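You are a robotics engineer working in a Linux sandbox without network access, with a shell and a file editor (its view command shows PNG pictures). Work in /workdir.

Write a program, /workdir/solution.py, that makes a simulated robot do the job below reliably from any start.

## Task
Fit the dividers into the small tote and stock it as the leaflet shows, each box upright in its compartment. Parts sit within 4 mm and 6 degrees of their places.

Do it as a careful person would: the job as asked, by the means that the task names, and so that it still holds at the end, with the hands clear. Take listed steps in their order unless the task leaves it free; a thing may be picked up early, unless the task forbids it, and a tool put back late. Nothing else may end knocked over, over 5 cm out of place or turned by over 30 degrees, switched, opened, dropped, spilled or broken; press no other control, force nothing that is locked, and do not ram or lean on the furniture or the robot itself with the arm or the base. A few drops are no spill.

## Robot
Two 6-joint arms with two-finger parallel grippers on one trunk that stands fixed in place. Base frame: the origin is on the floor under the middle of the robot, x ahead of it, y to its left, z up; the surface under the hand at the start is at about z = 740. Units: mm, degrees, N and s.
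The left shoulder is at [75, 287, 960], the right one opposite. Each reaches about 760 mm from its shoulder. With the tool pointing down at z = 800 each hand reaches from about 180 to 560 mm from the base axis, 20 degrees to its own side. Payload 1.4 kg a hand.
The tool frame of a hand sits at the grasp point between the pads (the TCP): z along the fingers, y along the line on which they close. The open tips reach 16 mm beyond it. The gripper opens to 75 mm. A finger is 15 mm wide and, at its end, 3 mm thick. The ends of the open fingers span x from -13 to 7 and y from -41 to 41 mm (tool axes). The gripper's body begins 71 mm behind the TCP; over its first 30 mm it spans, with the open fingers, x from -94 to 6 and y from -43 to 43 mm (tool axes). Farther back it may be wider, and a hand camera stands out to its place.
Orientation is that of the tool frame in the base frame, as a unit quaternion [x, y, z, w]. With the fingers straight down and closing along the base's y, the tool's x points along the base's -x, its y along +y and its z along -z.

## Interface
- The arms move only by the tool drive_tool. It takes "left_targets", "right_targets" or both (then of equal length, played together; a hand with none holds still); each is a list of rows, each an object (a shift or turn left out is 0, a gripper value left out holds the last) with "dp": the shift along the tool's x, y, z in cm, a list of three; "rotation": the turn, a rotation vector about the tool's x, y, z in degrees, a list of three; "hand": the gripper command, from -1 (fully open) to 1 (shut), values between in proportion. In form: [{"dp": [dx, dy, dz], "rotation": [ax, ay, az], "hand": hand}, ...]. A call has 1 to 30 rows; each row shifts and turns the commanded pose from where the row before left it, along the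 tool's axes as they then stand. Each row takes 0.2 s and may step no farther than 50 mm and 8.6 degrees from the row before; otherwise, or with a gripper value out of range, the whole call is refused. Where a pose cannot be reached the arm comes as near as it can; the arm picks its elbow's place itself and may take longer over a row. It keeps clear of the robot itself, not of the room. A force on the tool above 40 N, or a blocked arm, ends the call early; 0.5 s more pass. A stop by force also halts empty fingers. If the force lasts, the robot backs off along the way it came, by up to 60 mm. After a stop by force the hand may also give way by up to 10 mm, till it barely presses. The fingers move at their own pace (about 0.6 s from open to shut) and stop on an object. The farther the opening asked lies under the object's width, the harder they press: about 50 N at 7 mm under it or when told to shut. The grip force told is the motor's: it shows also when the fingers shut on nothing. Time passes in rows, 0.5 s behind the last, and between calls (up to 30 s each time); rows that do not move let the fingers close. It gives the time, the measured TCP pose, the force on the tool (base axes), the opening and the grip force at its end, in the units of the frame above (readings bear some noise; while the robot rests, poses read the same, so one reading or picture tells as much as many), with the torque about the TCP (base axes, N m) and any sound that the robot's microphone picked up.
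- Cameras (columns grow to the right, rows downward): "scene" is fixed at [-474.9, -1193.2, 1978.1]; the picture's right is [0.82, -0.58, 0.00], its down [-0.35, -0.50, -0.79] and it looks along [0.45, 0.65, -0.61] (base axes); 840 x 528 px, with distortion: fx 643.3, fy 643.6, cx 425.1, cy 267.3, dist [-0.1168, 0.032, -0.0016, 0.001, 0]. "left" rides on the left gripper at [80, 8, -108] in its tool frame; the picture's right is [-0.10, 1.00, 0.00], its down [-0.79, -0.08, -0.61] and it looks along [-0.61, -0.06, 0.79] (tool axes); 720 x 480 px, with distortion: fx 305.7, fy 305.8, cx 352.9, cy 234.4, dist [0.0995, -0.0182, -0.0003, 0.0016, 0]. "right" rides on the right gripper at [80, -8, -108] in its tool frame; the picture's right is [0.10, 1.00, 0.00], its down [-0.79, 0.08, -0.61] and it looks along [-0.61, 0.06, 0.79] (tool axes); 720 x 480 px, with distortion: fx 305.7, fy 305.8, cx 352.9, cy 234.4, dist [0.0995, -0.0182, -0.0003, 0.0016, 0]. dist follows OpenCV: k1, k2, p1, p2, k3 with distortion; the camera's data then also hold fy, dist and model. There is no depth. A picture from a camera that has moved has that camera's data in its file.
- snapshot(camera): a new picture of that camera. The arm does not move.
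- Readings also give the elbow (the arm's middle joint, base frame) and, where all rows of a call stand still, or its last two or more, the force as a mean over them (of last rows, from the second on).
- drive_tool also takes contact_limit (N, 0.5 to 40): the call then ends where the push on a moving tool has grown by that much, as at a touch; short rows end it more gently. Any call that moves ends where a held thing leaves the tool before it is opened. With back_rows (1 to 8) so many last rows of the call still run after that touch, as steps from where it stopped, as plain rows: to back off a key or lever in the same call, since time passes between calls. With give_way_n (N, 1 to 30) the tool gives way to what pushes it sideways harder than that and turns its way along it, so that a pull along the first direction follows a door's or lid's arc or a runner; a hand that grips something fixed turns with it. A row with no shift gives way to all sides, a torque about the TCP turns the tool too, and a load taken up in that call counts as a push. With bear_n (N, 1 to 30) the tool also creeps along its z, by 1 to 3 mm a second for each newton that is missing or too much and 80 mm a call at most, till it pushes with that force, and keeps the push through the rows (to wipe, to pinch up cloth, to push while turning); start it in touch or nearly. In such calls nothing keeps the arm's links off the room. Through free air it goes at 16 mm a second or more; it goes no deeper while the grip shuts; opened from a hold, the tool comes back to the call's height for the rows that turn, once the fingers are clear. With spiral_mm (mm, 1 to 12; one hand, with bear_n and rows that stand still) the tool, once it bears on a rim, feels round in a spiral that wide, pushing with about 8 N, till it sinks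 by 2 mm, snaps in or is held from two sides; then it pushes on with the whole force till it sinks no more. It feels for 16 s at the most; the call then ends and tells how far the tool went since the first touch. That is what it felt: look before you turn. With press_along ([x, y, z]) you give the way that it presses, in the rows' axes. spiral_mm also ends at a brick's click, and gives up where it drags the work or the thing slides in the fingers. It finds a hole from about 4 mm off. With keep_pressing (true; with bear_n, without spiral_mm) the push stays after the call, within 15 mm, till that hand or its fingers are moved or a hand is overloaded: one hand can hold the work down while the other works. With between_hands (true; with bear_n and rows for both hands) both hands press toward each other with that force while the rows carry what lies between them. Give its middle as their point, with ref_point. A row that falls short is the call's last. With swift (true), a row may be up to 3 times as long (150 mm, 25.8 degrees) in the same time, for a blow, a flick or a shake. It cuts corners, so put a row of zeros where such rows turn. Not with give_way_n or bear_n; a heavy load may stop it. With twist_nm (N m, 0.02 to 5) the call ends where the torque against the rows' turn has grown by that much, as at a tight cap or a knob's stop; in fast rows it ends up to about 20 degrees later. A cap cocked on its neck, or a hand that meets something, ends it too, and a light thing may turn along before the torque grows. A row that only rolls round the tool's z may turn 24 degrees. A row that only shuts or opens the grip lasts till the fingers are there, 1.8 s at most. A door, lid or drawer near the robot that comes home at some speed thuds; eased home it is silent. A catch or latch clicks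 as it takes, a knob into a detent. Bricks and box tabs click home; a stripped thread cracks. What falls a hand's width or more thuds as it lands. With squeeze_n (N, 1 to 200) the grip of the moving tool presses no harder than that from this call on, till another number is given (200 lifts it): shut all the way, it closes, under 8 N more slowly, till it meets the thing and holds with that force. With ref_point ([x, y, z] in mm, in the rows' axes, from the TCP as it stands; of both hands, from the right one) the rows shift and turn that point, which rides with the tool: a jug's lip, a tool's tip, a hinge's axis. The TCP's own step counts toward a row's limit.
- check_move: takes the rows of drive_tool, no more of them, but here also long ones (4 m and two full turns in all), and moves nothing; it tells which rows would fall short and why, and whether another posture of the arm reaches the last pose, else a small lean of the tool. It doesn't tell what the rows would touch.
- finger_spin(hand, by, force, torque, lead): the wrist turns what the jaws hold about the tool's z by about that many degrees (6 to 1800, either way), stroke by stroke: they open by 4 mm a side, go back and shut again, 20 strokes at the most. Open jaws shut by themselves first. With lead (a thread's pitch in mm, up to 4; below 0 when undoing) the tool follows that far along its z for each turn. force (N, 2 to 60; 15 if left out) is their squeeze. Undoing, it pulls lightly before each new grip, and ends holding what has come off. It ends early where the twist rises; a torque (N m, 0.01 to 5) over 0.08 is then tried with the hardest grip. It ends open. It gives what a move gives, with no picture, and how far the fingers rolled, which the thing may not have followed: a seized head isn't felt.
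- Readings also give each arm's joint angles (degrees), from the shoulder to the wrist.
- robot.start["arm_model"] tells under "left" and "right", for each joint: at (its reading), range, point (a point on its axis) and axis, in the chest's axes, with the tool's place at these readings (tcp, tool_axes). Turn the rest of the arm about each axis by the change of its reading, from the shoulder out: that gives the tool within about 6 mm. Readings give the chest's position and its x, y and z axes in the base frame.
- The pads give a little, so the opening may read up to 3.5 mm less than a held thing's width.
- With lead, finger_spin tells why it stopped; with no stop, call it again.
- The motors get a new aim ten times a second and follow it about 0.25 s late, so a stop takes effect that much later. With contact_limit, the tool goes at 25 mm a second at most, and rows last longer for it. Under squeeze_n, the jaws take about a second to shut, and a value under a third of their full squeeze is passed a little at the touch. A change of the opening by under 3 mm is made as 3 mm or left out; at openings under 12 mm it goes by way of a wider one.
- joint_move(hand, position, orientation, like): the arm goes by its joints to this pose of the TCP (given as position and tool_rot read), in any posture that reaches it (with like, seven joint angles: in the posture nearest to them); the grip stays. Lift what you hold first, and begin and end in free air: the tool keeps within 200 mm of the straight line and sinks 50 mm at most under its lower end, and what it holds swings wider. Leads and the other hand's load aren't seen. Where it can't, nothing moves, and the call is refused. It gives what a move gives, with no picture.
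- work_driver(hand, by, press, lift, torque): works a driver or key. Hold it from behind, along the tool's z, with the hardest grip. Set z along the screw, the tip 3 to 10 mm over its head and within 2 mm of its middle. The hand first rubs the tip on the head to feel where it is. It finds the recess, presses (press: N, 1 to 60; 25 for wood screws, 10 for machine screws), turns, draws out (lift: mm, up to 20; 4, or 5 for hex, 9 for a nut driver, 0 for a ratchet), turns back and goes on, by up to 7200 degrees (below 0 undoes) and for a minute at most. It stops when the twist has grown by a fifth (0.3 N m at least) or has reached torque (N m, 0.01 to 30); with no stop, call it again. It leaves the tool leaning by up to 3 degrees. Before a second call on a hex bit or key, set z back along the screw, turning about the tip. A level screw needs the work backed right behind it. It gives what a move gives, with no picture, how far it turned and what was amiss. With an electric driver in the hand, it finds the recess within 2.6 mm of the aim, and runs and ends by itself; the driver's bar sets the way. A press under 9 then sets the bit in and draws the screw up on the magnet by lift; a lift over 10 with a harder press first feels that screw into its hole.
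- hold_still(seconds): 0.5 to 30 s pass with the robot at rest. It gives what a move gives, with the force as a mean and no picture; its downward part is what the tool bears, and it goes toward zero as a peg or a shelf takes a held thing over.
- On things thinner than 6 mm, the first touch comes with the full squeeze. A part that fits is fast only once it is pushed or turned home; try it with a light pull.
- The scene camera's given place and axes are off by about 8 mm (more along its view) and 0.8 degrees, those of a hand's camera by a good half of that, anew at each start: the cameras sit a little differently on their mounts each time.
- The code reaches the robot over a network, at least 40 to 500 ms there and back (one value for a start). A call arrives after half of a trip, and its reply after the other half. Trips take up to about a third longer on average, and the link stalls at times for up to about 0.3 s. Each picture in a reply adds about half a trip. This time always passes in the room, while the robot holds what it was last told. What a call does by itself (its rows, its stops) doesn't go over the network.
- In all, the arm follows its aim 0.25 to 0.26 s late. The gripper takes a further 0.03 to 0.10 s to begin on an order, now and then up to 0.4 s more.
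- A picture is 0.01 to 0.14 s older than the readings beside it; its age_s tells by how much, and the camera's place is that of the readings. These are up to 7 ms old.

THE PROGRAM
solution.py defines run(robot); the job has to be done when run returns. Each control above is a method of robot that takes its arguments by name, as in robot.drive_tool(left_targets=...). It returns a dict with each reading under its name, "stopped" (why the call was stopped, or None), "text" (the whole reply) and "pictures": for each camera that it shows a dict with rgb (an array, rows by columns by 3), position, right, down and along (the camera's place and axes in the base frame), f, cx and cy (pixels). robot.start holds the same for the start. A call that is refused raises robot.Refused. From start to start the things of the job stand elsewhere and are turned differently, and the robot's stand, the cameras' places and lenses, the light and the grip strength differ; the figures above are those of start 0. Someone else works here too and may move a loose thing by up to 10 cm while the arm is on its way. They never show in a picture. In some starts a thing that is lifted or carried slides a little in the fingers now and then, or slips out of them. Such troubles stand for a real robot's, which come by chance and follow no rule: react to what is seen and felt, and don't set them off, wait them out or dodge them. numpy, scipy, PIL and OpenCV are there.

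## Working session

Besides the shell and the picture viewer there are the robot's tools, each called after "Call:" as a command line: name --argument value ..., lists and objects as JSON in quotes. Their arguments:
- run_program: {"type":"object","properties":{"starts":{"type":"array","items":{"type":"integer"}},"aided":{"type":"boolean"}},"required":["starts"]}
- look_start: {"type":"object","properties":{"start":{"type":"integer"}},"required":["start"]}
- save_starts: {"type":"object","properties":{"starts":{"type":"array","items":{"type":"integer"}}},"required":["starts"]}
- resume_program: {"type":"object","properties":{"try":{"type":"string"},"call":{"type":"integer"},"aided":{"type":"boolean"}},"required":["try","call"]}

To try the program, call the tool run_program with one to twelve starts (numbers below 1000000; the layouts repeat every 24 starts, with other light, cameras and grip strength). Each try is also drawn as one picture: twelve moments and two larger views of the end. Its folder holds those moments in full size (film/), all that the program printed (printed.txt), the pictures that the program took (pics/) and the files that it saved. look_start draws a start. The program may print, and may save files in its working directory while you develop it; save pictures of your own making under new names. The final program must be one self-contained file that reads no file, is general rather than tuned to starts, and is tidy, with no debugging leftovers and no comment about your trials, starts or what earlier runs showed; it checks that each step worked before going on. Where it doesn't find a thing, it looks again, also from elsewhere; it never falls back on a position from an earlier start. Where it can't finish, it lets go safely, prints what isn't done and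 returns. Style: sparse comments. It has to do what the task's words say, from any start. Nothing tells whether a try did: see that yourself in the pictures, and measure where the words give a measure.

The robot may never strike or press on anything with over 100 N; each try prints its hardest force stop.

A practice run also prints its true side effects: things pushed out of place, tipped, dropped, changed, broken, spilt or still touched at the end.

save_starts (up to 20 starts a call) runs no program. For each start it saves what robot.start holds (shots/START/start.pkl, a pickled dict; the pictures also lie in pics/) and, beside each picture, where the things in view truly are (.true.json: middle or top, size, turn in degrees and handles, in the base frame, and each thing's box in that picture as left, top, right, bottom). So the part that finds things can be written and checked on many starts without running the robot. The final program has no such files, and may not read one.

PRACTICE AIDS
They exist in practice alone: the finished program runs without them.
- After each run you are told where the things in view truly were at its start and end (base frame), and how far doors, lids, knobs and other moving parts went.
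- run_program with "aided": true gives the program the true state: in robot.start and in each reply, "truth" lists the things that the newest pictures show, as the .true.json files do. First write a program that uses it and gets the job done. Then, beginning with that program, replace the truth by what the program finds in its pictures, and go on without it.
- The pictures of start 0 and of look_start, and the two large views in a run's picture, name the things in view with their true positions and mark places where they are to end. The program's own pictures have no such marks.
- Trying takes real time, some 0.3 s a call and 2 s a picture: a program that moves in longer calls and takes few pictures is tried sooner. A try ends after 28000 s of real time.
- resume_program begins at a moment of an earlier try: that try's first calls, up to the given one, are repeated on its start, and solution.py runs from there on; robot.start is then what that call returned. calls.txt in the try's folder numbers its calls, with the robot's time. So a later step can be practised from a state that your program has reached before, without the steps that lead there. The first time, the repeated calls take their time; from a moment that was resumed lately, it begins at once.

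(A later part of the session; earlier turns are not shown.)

```bash
cd /workdir && ls && wc -l mod/*.py && ps aux | grep python | head; ls runs | tail -12
```

```text
build.sh
mod
pics
runs
shots
solution.py
src
start0
tmp
    90 mod/a_geom.py
    79 mod/b_kin.py
   144 mod/c_shapes.py
   132 mod/d_view.py
   206 mod/e_model.py
   590 mod/f_world.py
   174 mod/g_arm.py
   129 mod/h_job.py
   248 mod/i_plan.py
   471 mod/j_do.py
    94 mod/z_debug.py
  2357 total
agent     8512  0.0  0.0   4320  2596 ?        S    06:33   0:00 grep python
019_start104
019_start108
019_start115
019_start98
020_start2
020_start8
021_start130
021_start133
021_start134
021_start137
021_start140
021_start143
```

```bash
cd /workdir && cat mod/f_world.py
```

```text
# ---------------------------------------------------------------- seeing

COUNTS = {"tote": 1, "leaflet": 1, "long": 2, "short": 3,
          "blue": 2, "pink": 1, "red": 2, "orange": 2, "purple": 2, "green": 2}


def moved_edges(T, edges):
    return np.concatenate([apply(T, edges[:, :1]), edges[:, 1:] @ T[:3, :3].T], 1)


def thinned(rows, count):
    return rows[np.linspace(0, len(rows) - 1, min(count, len(rows))).astype(int)]


def gap(points, solids, most=100):
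    """The distance from each point to the nearest of the solids, up to most."""
    flat = points.reshape(-1, 3)
    nearest, low, high = np.full(len(flat), float(most)), flat.min(0), flat.max(0)
    for T, half in solids:
        middle, extent = T[:3, 3], abs(T[:3, :3]) @ half + most
        if (low < middle + extent).all() and (high > middle - extent).all():
            near = np.flatnonzero(flat[:, 2] < middle[2] + extent[2])
            beyond = abs((flat[near] - middle) @ T[:3, :3]) - half
            nearest[near] = np.minimum(nearest[near], norm(np.maximum(beyond, 0)) + np.minimum(beyond.max(-1), 0))
    return nearest.reshape(points.shape[:-1])


class World:
    def __init__(self, state, arms):
        self.state, self.arms, self.things = state, arms, []
        self.notes = []
        self.leads, self.stands, self.ground, self.surveyed = [], {}, None, False
        self.album, self.ignorance, self.calibrated = [], state.copy(), False

    @property
    def tote(self):
        return self.of_kind("tote")[0]

    def close_survey(self):
        """The table is known to reach as far as the things that stand on it at first."""
        feet = [thing.corners()[:, :2] for thing in self.things if thing.kind in (*BOXES, "tote")]
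        if feet and not self.surveyed:
            self.ground, self.surveyed = cv2.convexHull(np.vstack(feet).astype(np.float32)), True

    def on_ground(self, points, margin):
        return np.array([cv2.pointPolygonTest(self.ground, point[:2].tolist(), True) > margin for point in points])

    def over_tote(self, points):
        return np.any([(abs(apply(inverse(tote.pose()), np.atleast_2d(points))[:, :2]) < tote.shape.half[:2]).all(1)
                       for tote in self.of_kind("tote")], 0)

    def missing(self):
        return [kind for kind, count in COUNTS.items() if len(self.of_kind(kind)) < count]

    def of_kind(self, kind):
        return [thing for thing in self.things if thing.kind == kind]

    def forget(self, thing):
        self.things.remove(thing)
        self.state.reset(thing.slot, 0)
        self.state.unused.append(thing.slot)

    def lose(self, thing):
        """Forgets a thing, but keeps its last place as a lead for the search."""
        if thing in self.things:
            self.leads.append((thing.kind, thing.pose()))
            self.forget(thing)

    def take_up(self, arm, thing, seen):
        """Notes a thing, last seen so in the tool's frame, as gripped. The pads centre it and square it up,
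        unless they have caught a box by its corners."""
        seen = max(seen @ turns_of(thing.kind), key=lambda T: T[1, 1])
        arm.lettering = self.copy_lettering(arm, thing, seen) if thing.kind in BOXES else None
        normal = max([*seen[:3, :3].T, *-seen[:3, :3].T], key=lambda axis: axis[1])
        squaring = Rotation.align_vectors(Y, normal)[0].as_rotvec(degrees=True)
        askew = max(45 - np.degrees(np.arccos(min(arm.opening / 73.5, 1))), 0) * (thing.kind in BOXES)
        seen = from_twist([0, 0, 0, *unit(squaring) * max(norm(squaring) - askew, 0)]) @ seen
        thing.attach(arm, pose(seen[:3, 3] * [1, 0, 1], seen[:3, :3]), askew / 3)
        thing.loosen(thing.leeway(1.2, 1, 0.55))
        for limb in self.arms:
            limb.held = thing if limb is arm else None
        if thing.kind in BOXES and not askew:
            thing.shape = thing.shape.squeezed(arm.opening)

    def in_plain_sight(self, arm, box, local, spots):
        """The pixels of spots on a box that has this pose in the tool's frame, and which of them the last picture shows."""
        at, loom = arm.view.sample(inverse(arm.camera.local()) @ local, spots)
        behind = hidden(arm.camera.pose()[:3, 3], apply(arm.pose() @ local, spots[:, 0]), self.solids(but=[box]))
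        return at, (loom > 0.3 * loom.max()) & ~behind

    def copy_lettering(self, arm, box, local):
        """Spots on a box and what is printed there."""
        spots = on_block(2 * box.shape.half, 36)
        at, shown = self.in_plain_sight(arm, box, local, spots)
        return spots[shown], arm.view.lettering[at][shown]

    def match_lettering(self, arm):
        """Finds a held box by its lettering, as it was seen before the grip; False if that does not match."""
        box, (spots, ink) = arm.held, arm.lettering
        shown = RNG.permutation(np.flatnonzero(self.in_plain_sight(arm, box, box.local(), spots)[1]))[:600]
        if len(shown) < 200:
            return False
        points, ink = spots[shown, 0], unit(ink[shown] - ink[shown].mean())
        back, middle = inverse(arm.camera.local()) @ box.local(), pose(points.mean(0))

        def moves(v):
            return middle @ from_twist(v) @ inverse(middle)

        def likeness(v):
            seen = arm.view.lettering[arm.lens.locate(apply(back @ moves(v), points), arm.view.covered)[0]]
            return unit(seen - seen.mean(1, keepdims=True)) @ ink

        def score(v, _):
            return likeness(v) - 0.015 * np.log1p(((v / box.leeway(0.6, 0.5, 0.3)) ** 2).sum(1) / 4) - ((v / box.leeway(np.inf, np.inf, 10)) ** 2).sum(1)

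        crowd = RNG.normal(size=(3000, 6)) * box.leeway(9, 9, 0.3) * RNG.random((3000, 1)) ** 0.7
        best = climb(score, crowd, box.leeway(1.5, 1.5, 0.5), 0, 400, 7)
        match = likeness(best[None])[0]
        self.notes.append(("lettering", len(shown), round(match, 2), round(likeness(0 * best[None])[0], 2), best.round(1), True))
        if match > 0.6:
            box.attach(arm, box.local() @ moves(best), 0.1)
        return match > 0.6

    def set_free(self, arm, T):
        """Notes the load as let go at T. A divider that close to its place is guided by its slots."""
        thing, arm.held = arm.held, None
        thing.fallen = bool(T[2, 2] < 0.9)
        thing.shape = (FALLEN if thing.fallen else SHAPES)[thing.kind]
        if not self.over_tote(T[:3, 3]):
            thing.attach(None, T, 0)
            thing.loosen(thing.leeway(1.5, 1.5))
            return
        local = inverse(self.tote.pose()) @ T
        if thing.kind in BOXES:
            thing.attach(self.tote, local, (1.5, 1.5, 0.3, 0.2, 0.2, 1.5))
        else:
            homes = [nearest_turn(kind, local, home) for kind, home in SLOTS
                     if kind == thing.kind and norm((home - local)[:3, 3]) < 5]
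            thing.attach(self.tote, [*homes, local][0], thing.IN_SLOTS)

    def solids(self, but=()):
        return [solid for thing in self.things if thing not in but for solid in thing.solids()]

    def see(self, arm, picture):
        """Corrects the arm and the things by one picture, and returns the things that it confirms."""
        arm.moved_to(solve_joints(arm.sign, arm.camera_read(picture) @ inverse(arm.camera.anchor)))
        view = self.develop(arm, picture)
        if not self.calibrated:
            self.album.append((arm, view, [limb.q for limb in self.arms]))
        return self.interpret(arm, view)

    def interpret(self, arm, view):
        if arm.finger_fits < 3 and arm.opening > 74:
            view.covered = np.zeros_like(view.covered)
            arm.finger_fits += self.track(arm, view, [arm.fingers], 0.75).get(arm.fingers, 0) > 0.75
            view.covered = self.covered(arm)
        self.view = arm.view = view
        read = [arm.held] if arm.held and arm.lettering and self.match_lettering(arm) else []
        for thing in self.things:
            if not thing.held and not thing.seated:
                thing.loosen(thing.leeway(0.08, 3 / thing.shape.half.max()))
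        shares = self.locate(arm, view)
        if shares is None:
            return {}
        for thing in sorted({*shares, *self.of_kind("tote")}, key=lambda thing: (thing.kind != "tote", self.things.index(thing))):
            if thing not in read and (not thing.rides or shares.get(self.tote, 1) > 0.5):
                shares.update(self.review(arm, view, thing))
        shares.update(dict.fromkeys(read, 1))
        self.discover(arm, view, shares)
        for kind in self.missing() * self.surveyed:
            self.seek(arm, view, kind, shares)
        for thing, share in shares.items():
            if share > 0.6:
                thing.misses = 0
                self.tell_top(arm, view, thing)
            elif share < 0.35 and self.absent(arm, view, thing) and (not thing.rides or shares.get(self.tote, 0) > 0.6):
                thing.misses += 1
                if thing.misses > 1:
                    self.notes.append(("forget", thing.kind, thing.pose()[:3, 3].round(), share))
                    self.lose(thing)
        return {thing: share for thing, share in shares.items() if thing in self.things}

    def leaf_through(self, order):
        """Goes through the first pictures once more, and rates how well they are explained."""
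        rating = 0
        for arm in self.arms:
            arm.finger_fits = 0
        for arm, view, joints in (self.album[k] for k in order):
            for limb, q in zip(self.arms, joints):
                limb.moved_to(q)
            for thing in self.interpret(arm, view):
                share, _, count = self.agreement(arm, view, thing)
                rating += (share - 0.65) * min(count, 100)
        return rating

    def calibrate(self):
        """One early mismatch can mislead the filter for good, so it starts over a few times and keeps the best."""
        joints, results = [arm.q for arm in self.arms], []
        for attempt in range(4):
            if attempt:
                for thing in list(self.things):
                    self.forget(thing)
                self.state.restore(self.ignorance)
                self.leaf_through(RNG.permutation(len(self.album)))
            self.state.P[:] = self.ignorance[1] * 0.3 ** 2
            for arm in self.arms:
                arm.fingers.loosen(0.2)
            for thing in self.things:
                thing.loosen(thing.leeway(4, 2, 0.07))
            rating = self.leaf_through(RNG.permutation(len(self.album)))
            for arm, q in zip(self.arms, joints):
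                arm.moved_to(q)
            results.append((rating, self.state.copy(), list(self.state.unused), list(self.things)))
            self.ratings = [round(result[0]) for result in results]
            self.each = getattr(self, "each", []) + [[(t.kind, t.pose()) for t in self.things]]
        _, state, self.state.unused, self.things = max(results, key=lambda result: result[0])
        self.state.restore(state)
        self.album, self.calibrated = [], True
        note("CALIBRATED", self.ratings)

    def locate(self, arm, view):
        """Tracks all things; where most of them disagree, again with ever less trust in the arm."""
        before = self.state.copy()
        for slack in (0, 0, 0.4, 1.2):
            arm.doubt(slack)
            for thing in self.things * (not self.surveyed):
                thing.loosen(thing.leeway(4 * slack, 2 * slack))
            shares = self.track(arm, view, self.things)
            groups = collections.defaultdict(list)
            for thing in shares:
                if not thing.held:
                    groups[thing.parent or (thing.kind if thing.kind in DIVIDERS else thing)].append(thing)
            fits = [self.agreement(arm, view, *group) for group in groups.values()]
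            votes = [share > 0.65 for share, _, count in fits if count >= 25]
            if slack:
                self.notes.append(("locate", slack, votes))
            if sum(votes) >= max(len(votes) / 2, 2) or not slack and len(votes) <= 1 + sum(votes):
                return shares
            self.state.restore(before)
        return self.track(arm, view, self.things) if self.uncertainty(arm) < 4 else None

    def absent(self, arm, view, thing):
        """Whether a thing that ought to be in plain view is not there."""
        if thing.held or thing.seated or thing.kind in ("tote", "leaflet") or thing not in self.things:
            return False
        shown, tinted = self.tinted(arm, view, thing, thing.shape.skin)
        return shown.sum() >= 14 and tinted[shown].mean() < 0.25 and self.agreement(arm, view, thing)[2] >= 25

    def tell_top(self, arm, view, thing):
        """Weighs the marks of a thing that may have tumbled, and turns its frame over if they lie at the other end."""
        if thing.top_proof < 40 and thing in self.things:
            (shown, here), (shown_too, there) = (self.tinted(arm, view, thing, thing.shape.marks * mirror)
                                                 for mirror in (1, (1, 1, -1)))
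            thing.top_proof += sum(there & shown & shown_too) - sum(here & shown & shown_too)
            self.notes.append(("top", thing.kind, thing.top_proof, sum(shown & shown_too)))
            if thing.top_proof <= -5:
                thing.top_proof, thing.fallen = -thing.top_proof, True
                if thing.held:
                    thing.parent.lettering = None
                thing.attach(thing.parent, thing.local() @ turn(X, 180), thing.leeway(1.5, 1.5, 0.5))

    def uncertainty(self, arm):
        """By how many mm the camera may miss the best known thing."""
        rates = [self.relative(arm, thing)[1][:3] for thing in self.things if not thing.parent]
        return min([np.sqrt(np.trace(J @ self.state.P @ J.T)) for J in rates], default=99)

    def agreement(self, arm, view, *things):
        """The share of these things' edge points that agree with the picture, in all and for the worst direction,
        and how many of the points the picture tells apart."""
        sights = self.in_sight(arm, view, things)
        if not sights:
            return 0, 0, 0
        lead = things[0].pose()
        T = inverse(arm.camera.pose()) @ lead
        edges = np.concatenate([moved_edges(inverse(lead) @ thing.pose(), rows) for thing, rows in sights.items()])
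        agree, axis = abs(view.edge_offsets(T, edges, 2)[0]) < 0.9, abs(edges[:, 1]).argmax(1)
        return (agree.mean(), min([agree[axis == k].mean() for k in range(3) if sum(axis == k) >= 8], default=1),
                len(np.unique(view.lens.pixels(apply(T, edges[:, 0])) // 2.5, axis=0)))

    def review(self, arm, view, thing):
        """Fits a thing afresh, with all that rides on it, if it seems to have shifted; returns their agreements."""
        family = [thing, *(child for child in self.things if child.parent is thing)]
        share, worst, count = self.agreement(arm, view, *family)
        before, anchor, corners = self.state.copy(), thing.anchor, thing.corners()
        for sigma in thing.freedom() * (count >= 25 and not (share > 0.65 and worst > 0.35)):
< truncated lines 286-334 >
... arm.camera.jacobian())

    def align(self, arm, view, sights):
        """Searches coarsely wherever the state is too uncertain for the fine fit to catch."""
        P = self.state.P.copy()
        relations = {thing: self.relative(arm, thing) for thing in sights}
        rates = {thing: view.edge_offsets(T, thinned(sights[thing], 20), 2)[1] @ J for thing, (T, J) in relations.items()}

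        def blur(thing):
            return np.sqrt(np.mean(np.sum(rates[thing] @ P * rates[thing], 1)).clip(0))

        standing = [thing for thing in sights if not thing.held]
        for group in [standing] * (len(standing) > 1) + [[thing] for thing in sights]:
            lead = min(group, key=blur)
            if blur(lead) < 1.3 or sum(len(sights[thing]) for thing in group) < 20:
                continue
            T, J = self.relative(arm, lead)
            S = J @ P @ J.T + 1e-4 * np.eye(6)
            root = np.linalg.cholesky(S)
            edges = thinned(np.concatenate([moved_edges(inverse(lead.pose()) @ thing.pose(), sights[thing])
                                            for thing in group]), 140)
            tops = [(view.tints[thing.shape.tint], apply(inverse(lead.pose()) @ thing.pose(), thing.shape.top[::3]))
                    for thing in group if thing.kind in BOXES and not thing.fallen and not thing.held and blur(lead) > 5]

            def score(v, tolerance):
                poses = T @ from_twist(v @ root.T)
                total = view.edge_score(poses, edges, tolerance) - 0.1 * (v ** 2).sum(1)
                for tint, points in tops:
                    at, clear = view.lens.locate(apply(poses, points), view.covered)
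                    total += (clear * (tint[at] - 0.6)).mean(1) * 0.5 * len(edges) / len(group)
                return total

            count = int(np.clip(150 * blur(lead), 400, 3000))
            best = climb(score, RNG.normal(size=(2 * count, 6)) * 1.3, np.full(6, 0.5), min(3 * blur(lead), 16), count)
            found, gain = T @ from_twist(root @ best), P @ J.T @ np.linalg.inv(S)
            for _ in range(2):
                self.state.x += gain @ to_twist(inverse(self.relative(arm, lead)[0]) @ found)
            P -= gain @ J @ P

    def track(self, arm, view, things, least=0.5, search=True):
        """An iterated Kalman update from those of the things whose edges agree with the picture."""
        state, prior = self.state, self.state.x.copy()
        if search:
            self.align(arm, view, self.in_sight(arm, view, things))
        sights = self.in_sight(arm, view, things)
        agreement = {}
        for reach in (5, 4, 3, 3, 2, 2):
            rates, weights, pulls = [], [], []
            for thing, edges in sights.items():
                T, J = self.relative(arm, thing)
                offsets, slopes = view.edge_offsets(T, edges, reach)
                agreement[thing] = np.mean(abs(offsets) < 0.45 * reach)
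                if agreement[thing] > (least if reach == 2 else 0.4):
                    trust = 100 / max(len(edges), 40) * min(1, 300 / norm(T[:3, 3])) ** 2
                    w = trust * (abs(offsets) < 50) / (1 + (3 * offsets / reach) ** 2) ** 2
                    rates.append(J)
                    weights.append(slopes.T * w @ slopes @ J)
                    pulls.append(slopes.T @ (w * offsets))
            if not rates:
                state.x[:] = prior
                return agreement
            J, HJ = np.vstack(rates), np.vstack(weights)
            gain = np.linalg.solve((np.eye(len(J)) + HJ @ state.P @ J.T).T, J @ state.P).T
            state.x[:] = prior + gain @ (np.concatenate(pulls) + HJ @ (state.x - prior))
        state.P -= gain @ HJ @ state.P
        state.P[:] = (state.P + state.P.T) / 2
        return agreement

    def tinted(self, arm, view, thing, skin):
        """Which of these points of a thing are in sight, and which have its tint."""
        T, camera = thing.pose(), arm.camera.pose()
        at, loom = view.sample(inverse(camera) @ T, skin)
        covered = hidden(camera[:3, 3], apply(T, skin[:, 0]), self.solids(but=[thing]))
        return (loom > 0) & ~covered, view.tints[thing.shape.tint][at]

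    @staticmethod
    def extent(arm, things):
        return arm.lens.cover([apply(inverse(arm.camera.pose()) @ T, half * CORNERS)
                               for thing in things for T, half in thing.solids()], 4)

    def scatter(self, arm, view, mask, turns, points, levels):
        """Middles for a turned shape at these heights that bring these points of it onto pixels of the mask,
        and which of them are worth a try."""
        camera, pixels = arm.camera.pose(), np.argwhere(mask & ~view.covered)[:, ::-1]
        if len(pixels) < 120:
            return None, np.zeros(0, bool)
        rays = view.lens.rays(pixels[RNG.integers(len(pixels), size=len(turns))]) @ camera[:3, :3].T
        points = apply(turns, points[RNG.integers(len(points), size=(len(turns), 1))])[:, 0]
        ranges = (levels + points[:, 2] - camera[2, 3]) / np.minimum(rays[:, 2], -1e-3)
        middles = camera[:3, 3] + rays * ranges[:, None] - points
        near = ((middles[:, :2] > WORK_AREA[0]) & (middles[:, :2] < WORK_AREA[1])).all(1)
        near &= (ranges > 50) & (ranges * norm(rays) < 620)
        return middles, near & (near.mean() * len(pixels) >= 80)

    def guess_standing(self, arm, view, kind, taken):
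        """The likeliest pose on the table of a thing of this kind among the pixels not yet explained."""
        shape, back = SHAPES[kind], inverse(arm.camera.pose())
        level, edges = TABLE + 6 * (kind in DIVIDERS) + shape.half[2], thinned(shape.edges, 70)
        fresh = view.tints[shape.tint] & ~taken
        yaws = RNG.uniform(-90, 90, 3000) * (0.4 if kind in ("tote", "leaflet") else 1)
        middles, near = self.scatter(arm, view, fresh, turn(Z, yaws), shape.top, level)
        if not near.any():
            return None

        def poses(v):
            return shift(v[..., 0], v[..., 1], level) @ turn(Z, v[..., 2])

        def score(v, tolerance):
            T = back @ poses(v)
            at, loom = view.sample(T, shape.skin)
            return (view.edge_score(T, edges, tolerance)
                    + ((loom > 0) * np.where(fresh[at], 0.5, -0.8)).sum(-1) * 40 / len(shape.skin))

        sigma = np.array([5, 5, 250 / shape.half.max()])
        best = climb(score, np.column_stack([middles[:, :2], yaws])[near], sigma, 12, 500)
        return poses(best) if score(best[None], 3)[0] > 4 else None

    def guess_fallen(self, arm, view, kind):
        """Likely poses, of any tilt and height, of a thing of this kind."""
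        shape, camera = FALLEN[kind], arm.camera.pose()
        edges, count = thinned(shape.edges, 80), 5000
        tint = cv2.morphologyEx(view.tints[shape.tint].astype(np.uint8), cv2.MORPH_OPEN, np.ones((3, 3), np.uint8))
        tint = cv2.morphologyEx(tint, cv2.MORPH_CLOSE, np.ones((15, 15), np.uint8)) > 0
        fresh = tint & ~self.extent(arm, [thing for thing in self.things
                                          if shape.tint in ("white", FALLEN[thing.kind].tint)])
        worth = np.where(fresh, 1.0, np.where(self.extent(arm, self.things), -0.2, -1.2))
        area = 8 * (shape.half.prod() / shape.half).sum() / len(shape.skin)
        flat = RNG.random((count, 1)) < 0.4
        turns = np.column_stack([RNG.uniform(-180, 180, count), [0, 90] + RNG.normal(0, 25, (count, 2)) * ~flat])
        turns = pose(rotation=Rotation.from_euler("ZYX", turns, degrees=True).as_matrix())
        levels = TABLE + abs(turns[:, 2, :3]) @ shape.half + RNG.uniform(0, 90, count) * RNG.integers(2, size=count)
        middles, near = self.scatter(arm, view, fresh, turns, shape.skin[:, 0], levels)
        if not near.any():
            return
        # Each guess: the direction and the depth of the middle, and the rotation, all in the camera's frame.
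        crowd = to_twist(inverse(camera) @ pose(middles[near]) @ turns[near])
        crowd[:, :2] /= crowd[:, 2:3]
        weight = area * np.median(crowd[:, 2]) ** 2 / 250

        def poses(v):
            return from_twist(np.concatenate([v[..., :2] * v[..., 2:3], v[..., 2:]], -1))

        def score(v, tolerance):
            T = poses(v)
            at, loom = view.sample(T, shape.skin)
            heights = (camera @ T)[:, 2]
            lowest = heights[:, 3] - abs(heights[:, :3]) @ shape.half - TABLE
            return (view.edge_score(T, edges, tolerance) + weight * (loom * worth[at]).sum(-1)
                    - abs(lowest - np.clip(lowest, 0, 100)))

        for _ in range(3):
            yield camera @ poses(climb(score, RNG.permutation(crowd)[:count // 2],
                                       np.array([0.02, 0.02, 14, 9, 9, 9]), 20, 800, 9))

    def discover(self, arm, view, shares):
        """Adds the things that stand on the table in the picture and were not known there."""
        taken = self.extent(arm, [thing for thing, share in shares.items() if share > 0.5])
        for kind in ("purple", "blue", "green", "orange", "red", "tote", "leaflet", "long", "short"):
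            misses = 0
            while misses < 2 and self.state.unused and (kind in BOXES or COUNTS[kind] > sum(
                    shares.get(thing, 1) > 0.5 for thing in self.of_kind(kind))):
                T = self.guess_standing(arm, view, kind, taken)
                if T is None:
                    break
                name = self.shade(arm, view, T) if kind == "red" else kind
                before = self.state.copy()
                thing = Thing(self.state, name, None, shift(z=SHAPES[name].half[2] - SHAPES[kind].half[2]) @ T,
                              (25, 25, 0.1, 0.05, 0.05, 10))
                inside = self.surveyed and kind in (*BOXES, *DIVIDERS) and self.over_tote(T[:3, 3])
                rivals = [other for other in self.things if self.overlap(thing, other)]
                self.things = [other for other in self.things if other not in rivals] + [thing]
                found = not inside and self.convincing(arm, view, thing) and all(
                    not other.seated and (other.kind == name or shares.get(other, 0) < 0.5) for other in rivals)
                taken |= self.extent(arm, [thing])
                self.things += rivals
                if found:
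                    shares[self.adopt(thing, rivals)] = 1
                else:
                    self.state.restore(before)
                    self.forget(thing)
                    misses += 1

    def seek(self, arm, view, kind, shares):
        """Looks for a missing thing in its places in the tote, and then in any pose at all."""
        if kind in ("tote", "leaflet") or not self.of_kind("tote"):
            return
        for parent, anchor in itertools.chain([(self.tote, local) for name, local in SLOTS if name == kind],
                                              ((None, T) for T in self.guess_fallen(arm, view, kind))):
            before = self.state.copy()
            thing = Thing(self.state, kind, parent, anchor, 0, fallen=not parent)
            thing.loosen(thing.freedom()[0])
            self.things.append(thing)
            if self.convincing(arm, view, thing) and not any(self.overlap(thing, other) for other in self.things[:-1]):
                shares[self.adopt(thing, [])] = 1
                return
            self.state.restore(before)
            self.forget(thing)

    def adopt(self, thing, rivals):
        """Lets a new find take the place of what was wrongly believed to be there."""
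        if self.surveyed and len(thing.shape.marks):
            thing.top_proof = 0
        if thing.kind in ("tote", "leaflet") and len(self.of_kind(thing.kind)) > 1:
            rivals = rivals + self.of_kind(thing.kind)[:1]
        for other in set(rivals):
            if other.kind == thing.kind:
                for child in self.things:
                    child.parent = thing if child.parent is other else child.parent
            self.forget(other)
        return thing

    @staticmethod
    def overlap(thing, other):
        if other.held:
            return False
        if norm(thing.pose()[:3, 3] - other.pose()[:3, 3]) < (5 if thing.seated or thing.fallen else 20):
            return other.kind != "tote"
        depth = gap(apply(thing.pose(), thing.shape.edges[:, 0] * 0.98), other.solids())
        return (depth < (-2.5 if thing.parent or thing.fallen else 0.5)).mean() > 0.05

    def shade(self, arm, view, T):
        """Tells the red box from the pink one by its top."""
        top = grid(range(-22, 23, 3), range(-22, 23, 3), [BOXES["red"] / 2])
        at, clear = view.lens.locate(apply(inverse(arm.camera.pose()) @ T, top), view.covered)
        redness = np.percentile(view.redness[at][clear], 70) if clear.any() else 0
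        self.notes.append(("shade", round(float(redness), 2)))
        return "red" if redness > 0.56 else "pink"

    def convincing(self, arm, view, thing):
        """Fits a supposed thing to the picture, and tells whether it is plainly there."""
        self.track(arm, view, [thing], 0.7, search=thing.parent is not None)
        share, worst, count = self.agreement(arm, view, thing)
        self.notes.append(("new", thing.kind, thing.pose()[:3, 3].round(), *np.round([share, worst, count], 2), False))
        if share < 0.7 or worst < 0.5 or count < 34:
            return False
        if self.plain(arm, view, thing):
            self.notes.append(("new", thing.kind, thing.pose()[:3, 3].round(), *np.round([share, worst, count], 2), True))
            return True
        if self.plain(arm, view, thing, 0):
            self.leads.append((thing.kind, thing.pose()))
        return False

    def plain(self, arm, view, thing, rigour=1.0):
        """Whether a fitted thing has its tint, enough of it is in sight, and its edges pin it down."""
        shown, tinted = self.tinted(arm, view, thing, thing.shape.skin)
        edges, camera = self.in_sight(arm, view, [thing]).get(thing), arm.camera.pose()
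        if edges is None or 2 * tinted[shown].sum() <= shown.sum() and not (thing.parent or thing.kind == "tote" and rigour < 1):
            return False
        offsets, slopes = view.edge_offsets(self.relative(arm, thing)[0], edges, 2)
        slopes = slopes[abs(offsets) < 0.9][:, thing.leeway(1, 1) > 0]
        sigma = np.sqrt(np.trace(np.linalg.inv(slopes.T @ slopes + 1e-3 * np.eye(slopes.shape[1]))[:2, :2]))
        top = apply(thing.pose(), thing.shape.skin[:, 0] if thing.fallen else thing.shape.top)
        clear = view.lens.locate(apply(inverse(camera), top), view.covered)[1]
        if thing.kind != "tote":
            clear &= ~hidden(camera[:3, 3], top, self.solids(but=[thing]))
        least = 0.6 if thing.fallen else {"tote": 0.4, "leaflet": 0.2, "long": 0.93, "short": 0.93}.get(thing.kind, 0.6)
        return (thing.held or clear.mean() >= least * rigour) and sigma * rigour < (3 if thing.fallen else 1.5)
```

```bash
cd /workdir && sed -n 280,338p mod/f_world.py; cat mod/e_model.py
```

```text
    def review(self, arm, view, thing):
        """Fits a thing afresh, with all that rides on it, if it seems to have shifted; returns their agreements."""
        family = [thing, *(child for child in self.things if child.parent is thing)]
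        share, worst, count = self.agreement(arm, view, *family)
        before, anchor, corners = self.state.copy(), thing.anchor, thing.corners()
        for sigma in thing.freedom() * (count >= 25 and not (share > 0.65 and worst > 0.35)):
            thing.attach(thing.parent, anchor if thing.seated else thing.local(), sigma)
            if thing.held and thing.parent is not arm:
                thing.parent.doubt(0.4)
            self.track(arm, view, family, 0.7)
            new_share, new_worst, new_count = self.agreement(arm, view, *family)
            better = (new_share > 0.72 and new_worst > 0.55 and new_share + new_worst > share + worst + 0.3
                      and new_count > 0.7 * count and (abs(self.state.x[thing.slot]) < 3.3 * np.add(sigma, 0.1)).all())
            sure = better and (norm(thing.corners() - corners).max() < 4 or self.plain(arm, view, thing, 0.5))
            self.notes.append(("review", thing.kind, round(share, 2), round(worst, 2), count, round(new_share, 2), round(new_worst, 2), self.state.x[thing.slot].round(1), better, sure))
            if sure:
                break
            thing.anchor = anchor
            self.state.restore(before)
        shares = {member: self.agreement(arm, view, *(family if member is thing else [member])) for member in family}
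        return {member: share for member, (share, _, count) in shares.items() if count}

    def covered(self, arm):
        return arm.lens.cover([part for limb in self.arms for part in limb.outline(arm.camera)], 5)

    def develop(self, arm, picture):
        covered = self.covered(arm)
        spots = apply(inverse(arm.camera.pose()), grid(range(200, 620, 6), range(-560, 560, 6), [TABLE]))
        at, clear = arm.lens.locate(spots, covered)
        colours = picture["rgb"][at][clear] + 1.0
        red, blue = np.log(colours[:, ::2] / colours[:, 1:2]).T
        colours = colours[(red > 0.04) & (red < 0.42) & (blue < -0.08) & (blue > -0.4) & (red - blue > 0.2)]
        if len(colours) > 300:
            arm.table_tints.append(np.median(colours, 0))
        return View(picture["rgb"], arm.lens, covered, np.median(arm.table_tints or [TABLE_TINT], 0))

    def in_sight(self, arm, view, things):
        """The edge points of each thing that nothing hides."""
        camera, solids, sights = arm.camera.pose(), self.solids(), {}
        for thing in things:
            points = apply(thing.pose(), thing.shape.edges[:, 0])
            seen = apply(inverse(camera), points)
            nearest, farthest = thing.shape.ranges.T
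            clear = view.lens.locate(seen, view.covered)[1] & (norm(seen) > nearest) & (norm(seen) < farthest)
            if clear.any():
                clear[clear] = ~hidden(camera[:3, 3], points[clear], solids)
            if clear.sum() >= 12:
                sights[thing] = thing.shape.edges[clear]
        return sights

    @staticmethod
    def relative(arm, thing):
        """A thing's pose in the camera's frame, and the rates of its twist by the state."""
        T = thing.pose()
        return inverse(arm.camera.pose()) @ T, adjoint(inverse(T)) @ (thing.jacobian() - arm.camera.jacobian())

    def align(self, arm, view, sights):
        """Searches coarsely wherever the state is too uncertain for the fine fit to catch."""
        P = self.state.P.copy()
# ---------------------------------------------------------------- what is known of the arms and the things

ON_TABLE = np.array([1, 1, 0, 0, 0, 1])
DRIFT = 0.15
PLAY = np.array([0.12, 0.04, 0.04, 0.05, 0.05, 0.05])


class Filter:
    """A Kalman filter over slots of six numbers each."""

    def __init__(self, slots):
        self.x, self.P = np.zeros(6 * slots), np.zeros((6 * slots, 6 * slots))
        self.unused = [slice(6 * k, 6 * k + 6) for k in range(slots)]

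    def take(self, sigma):
        slot = self.unused.pop()
        self.reset(slot, sigma)
        return slot

    def copy(self):
        return self.x.copy(), self.P.copy()

    def restore(self, copy):
        self.x[:], self.P[:] = copy

    def scale(self, slot, factor):
        self.x[slot] *= factor
        self.P[slot] *= factor
        self.P[:, slot] *= factor

    def loosen(self, slot, sigma):
        self.P[slot, slot] += np.diag(np.ones(6) * np.square(sigma))

    def reset(self, slot, sigma):
        self.scale(slot, 0)
        self.loosen(slot, sigma)


class Body:
    """A frame of uncertain pose, on the table or riding on a parent."""

    def __init__(self, state, parent, anchor, sigma):
        self.state, self.parent, self.anchor, self.slot = state, parent, anchor, state.take(sigma)

    def local(self):
        return self.anchor @ from_twist(self.state.x[self.slot])

    def pose(self):
        return self.parent.pose() @ self.local() if self.parent else self.local()

    def jacobian(self):
        J = self.parent.jacobian() if self.parent else np.zeros((6, len(self.state.x)))
        J[:, self.slot] += adjoint(self.pose())
        return J

    def attach(self, parent, anchor, sigma):
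        self.parent, self.anchor = parent, anchor
        self.state.reset(self.slot, sigma)

    def loosen(self, sigma):
        self.state.loosen(self.slot, sigma)


class Thing(Body):
    IN_SLOTS = (0.7, 0.5, 1.5, 0.6, 0.4, 0.15)

    def __init__(self, state, kind, parent, anchor, sigma, fallen=False):
        super().__init__(state, parent, anchor, sigma)
        self.kind, self.name = kind, kind + (" box" if kind in BOXES else " divider")
        self.fallen, self.shape = fallen, (FALLEN if fallen else SHAPES)[kind]
        self.misses, self.top_proof = 0, np.inf

    @property
    def held(self):
        return isinstance(self.parent, Limb)

    @property
    def rides(self):
        return isinstance(self.parent, Thing)

    @property
    def seated(self):
        return self.kind in DIVIDERS and self.rides

    def leeway(self, slide, spin, other=0.0):
        """Sigmas for sliding and spinning on the pads or the table, and for all other ways."""
        across = np.arange(3) == (np.argmax(abs(self.anchor[1, :3])) if self.held else 2)
        free = np.concatenate([~across, across]) | (self.fallen and not self.held)
        return np.where(free, np.repeat([slide, spin], 3), other)

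    def freedom(self):
        """How far it may have shifted unseen, the likeliest case first."""
        if self.held:
            return [self.leeway(4, 5, 0.3), self.leeway(10, 20, 1)]
        if self.seated:
            return [self.IN_SLOTS]
        if self.kind == "tote":
            return [self.leeway(5, 3), self.leeway(45, 10)]
        if self.kind in DIVIDERS and not self.fallen:
            return [(20, 5, 0, 0, 0, 4), self.leeway(13, 8)]
        return [self.leeway(5, 4), self.leeway(13, 8)][:1 if self.parent else 2]

    def corners(self):
        return apply(self.pose(), self.shape.half * CORNERS)

    def solids(self, T=None):
        T = self.pose() if T is None else T
        return [(T @ local, half) for local, half in self.shape.solids]


def ball_row(link, a, b, radius):
    count = 1 + int(np.ceil(norm(np.subtract(b, a)) / radius))
    return [(link, *p, radius) for p in np.linspace(a, b, count)]


class Limb:
    """An arm's true pose as a function of its joint readings, and its camera."""

    def __init__(self, state, side, start):
        self.state, self.side, self.sign = state, side, 1 if side == "right" else -1
        self.offsets, self.drift, self.flex = (state.take(s) for s in ((1.5, 2, 2, 3, 3, 3), DRIFT, 0.3))
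        self.stand = Body(state, None, shift(60, -300 * self.sign, 960), (6, 6, 5, 0.8, 1.2, 1.2))
        self.q = self.joints_read(start)
        self.opening = start[side + "_opening"]
        picture = start["pictures"][side]
        self.lens = Lens(picture)
        self.camera = Body(state, self, inverse(forward(self.sign, self.q)) @ self.camera_read(picture),
                           (6, 6, 8, 0.7, 0.7, 0.7))
        self.fingers, self.finger_fits = Thing(state, "fingers", self, np.eye(4), (0.4, 0.3, 0.4, 0.2, 0.2, 0.2)), 0
        self.table_tints = []
        self.held, self.view, self.lettering = None, None, None
        lens_y = -8 * self.sign
        rows = ball_row(1, (0, 0, 0), (0, 0, 264), 48) + ball_row(2, (-30, 0, 30), (-60, 0, 245), 44)
        rows += ball_row(3, (0, 0, 20), (0, 0, 74), 36) + ball_row(3, (-70, 0, 74), (0, 0, 74), 36)
        rows += ball_row(6, (-44, 0, -160), (-44, 0, -100), 32)
        for x in (-80, -55, -30, -6):
            rows += ball_row(6, (x, -34, -79), (x, 34, -79), 17)
        rows += ball_row(6, (0, lens_y, -122), (66, lens_y, -122), 8) + [(6, 88, lens_y, -121, 21)]
        self.links, self.balls = np.array(rows)[:, 0].astype(int), np.array(rows)[:, 1:]

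    def joints_read(self, reply):
        """The joint readings, refined by the finer reading of the tool's pose."""
        q = np.delete(reply[self.side + "_joint angles"], 2)
        tool = pose(reply[self.side + "_position"], Rotation.from_quat(reply[self.side + "_tool_rot"]).as_matrix())
        T = forward(self.sign, q)
        J = adjoint(inverse(T)) @ joint_twists(self.sign, link_frames(self.sign, q))
        weights = np.repeat([0.1, 0.06], 3) ** -2.0
        return q + np.linalg.solve(J.T * weights @ J + np.eye(6) / 0.05 ** 2,
                                   J.T * weights @ to_twist(inverse(T) @ tool))

    @staticmethod
    def camera_read(picture):
        axes = np.column_stack([picture["right"], picture["down"], picture["along"]])
        return pose(picture["position"], Rotation.from_matrix(axes).as_matrix())

    def moved_to(self, q):
        change = abs(q - self.q)
        kept = np.exp(-norm(change) / 40)
        self.state.scale(self.drift, kept)
        self.state.loosen(self.drift, np.hypot(DRIFT * np.sqrt(1 - kept ** 2), PLAY * np.minimum(change / 0.3, 1)))
        self.q = q

    def doubt(self, degrees):
        self.state.loosen(self.drift, degrees)
        self.state.loosen(self.offsets, degrees / 2)

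    def errors(self, q):
        x = self.state.x
        return x[self.offsets] + x[self.drift] + x[self.flex] * gravity_torques(self.sign, q)

    def footing(self):
        return self.stand.pose() @ inverse(self.stand.anchor)

    def frames(self, q):
        """The true frames of the links and, last, of the tool."""
        return with_tool(self.footing() @ link_frames(self.sign, q + self.errors(q)))

    def pose(self, q=None):
        return self.frames(self.q if q is None else q)[..., 6, :, :]

    def jacobian(self):
        J = self.stand.jacobian()
        J[:, self.offsets] = J[:, self.drift] = joint_twists(self.sign, self.frames(self.q)[:6])
        J[:, self.flex] = J[:, self.offsets] * gravity_torques(self.sign, self.q)
        return J

    def joints_for(self, T):
        """The readings at which the tool truly has this pose; NaN out of reach."""
        true = solve_joints(self.sign, inverse(self.footing()) @ T)
        return true - self.errors(true - self.state.x[self.offsets])

    def ball_centres(self, frames):
        return apply(frames[..., self.links, :, :], self.balls[:, None, :3])[..., 0, :]

    def outline(self, camera):
        """Convex point sets that make up the arm, for masking it in a picture of that camera."""
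        frames = inverse(camera.pose()) @ self.frames(self.q)
        parts = [apply(frames[6], finger_points(self.opening, side)) for side in (-1, 1)]
        parts.append(apply(frames[6], grid(np.linspace(-94, 10, 4), np.linspace(-48, 48, 5), (-64, -90))))
        shell = grid(*[(-1, 0, 1)] * 3)
        shell /= np.maximum(norm(shell), 1)[:, None]
        return parts + [centre + radius * shell
                        for link, centre, radius in zip(self.links, self.ball_centres(frames), self.balls[:, 3])
                        if camera is not self.camera or link < 3]
```

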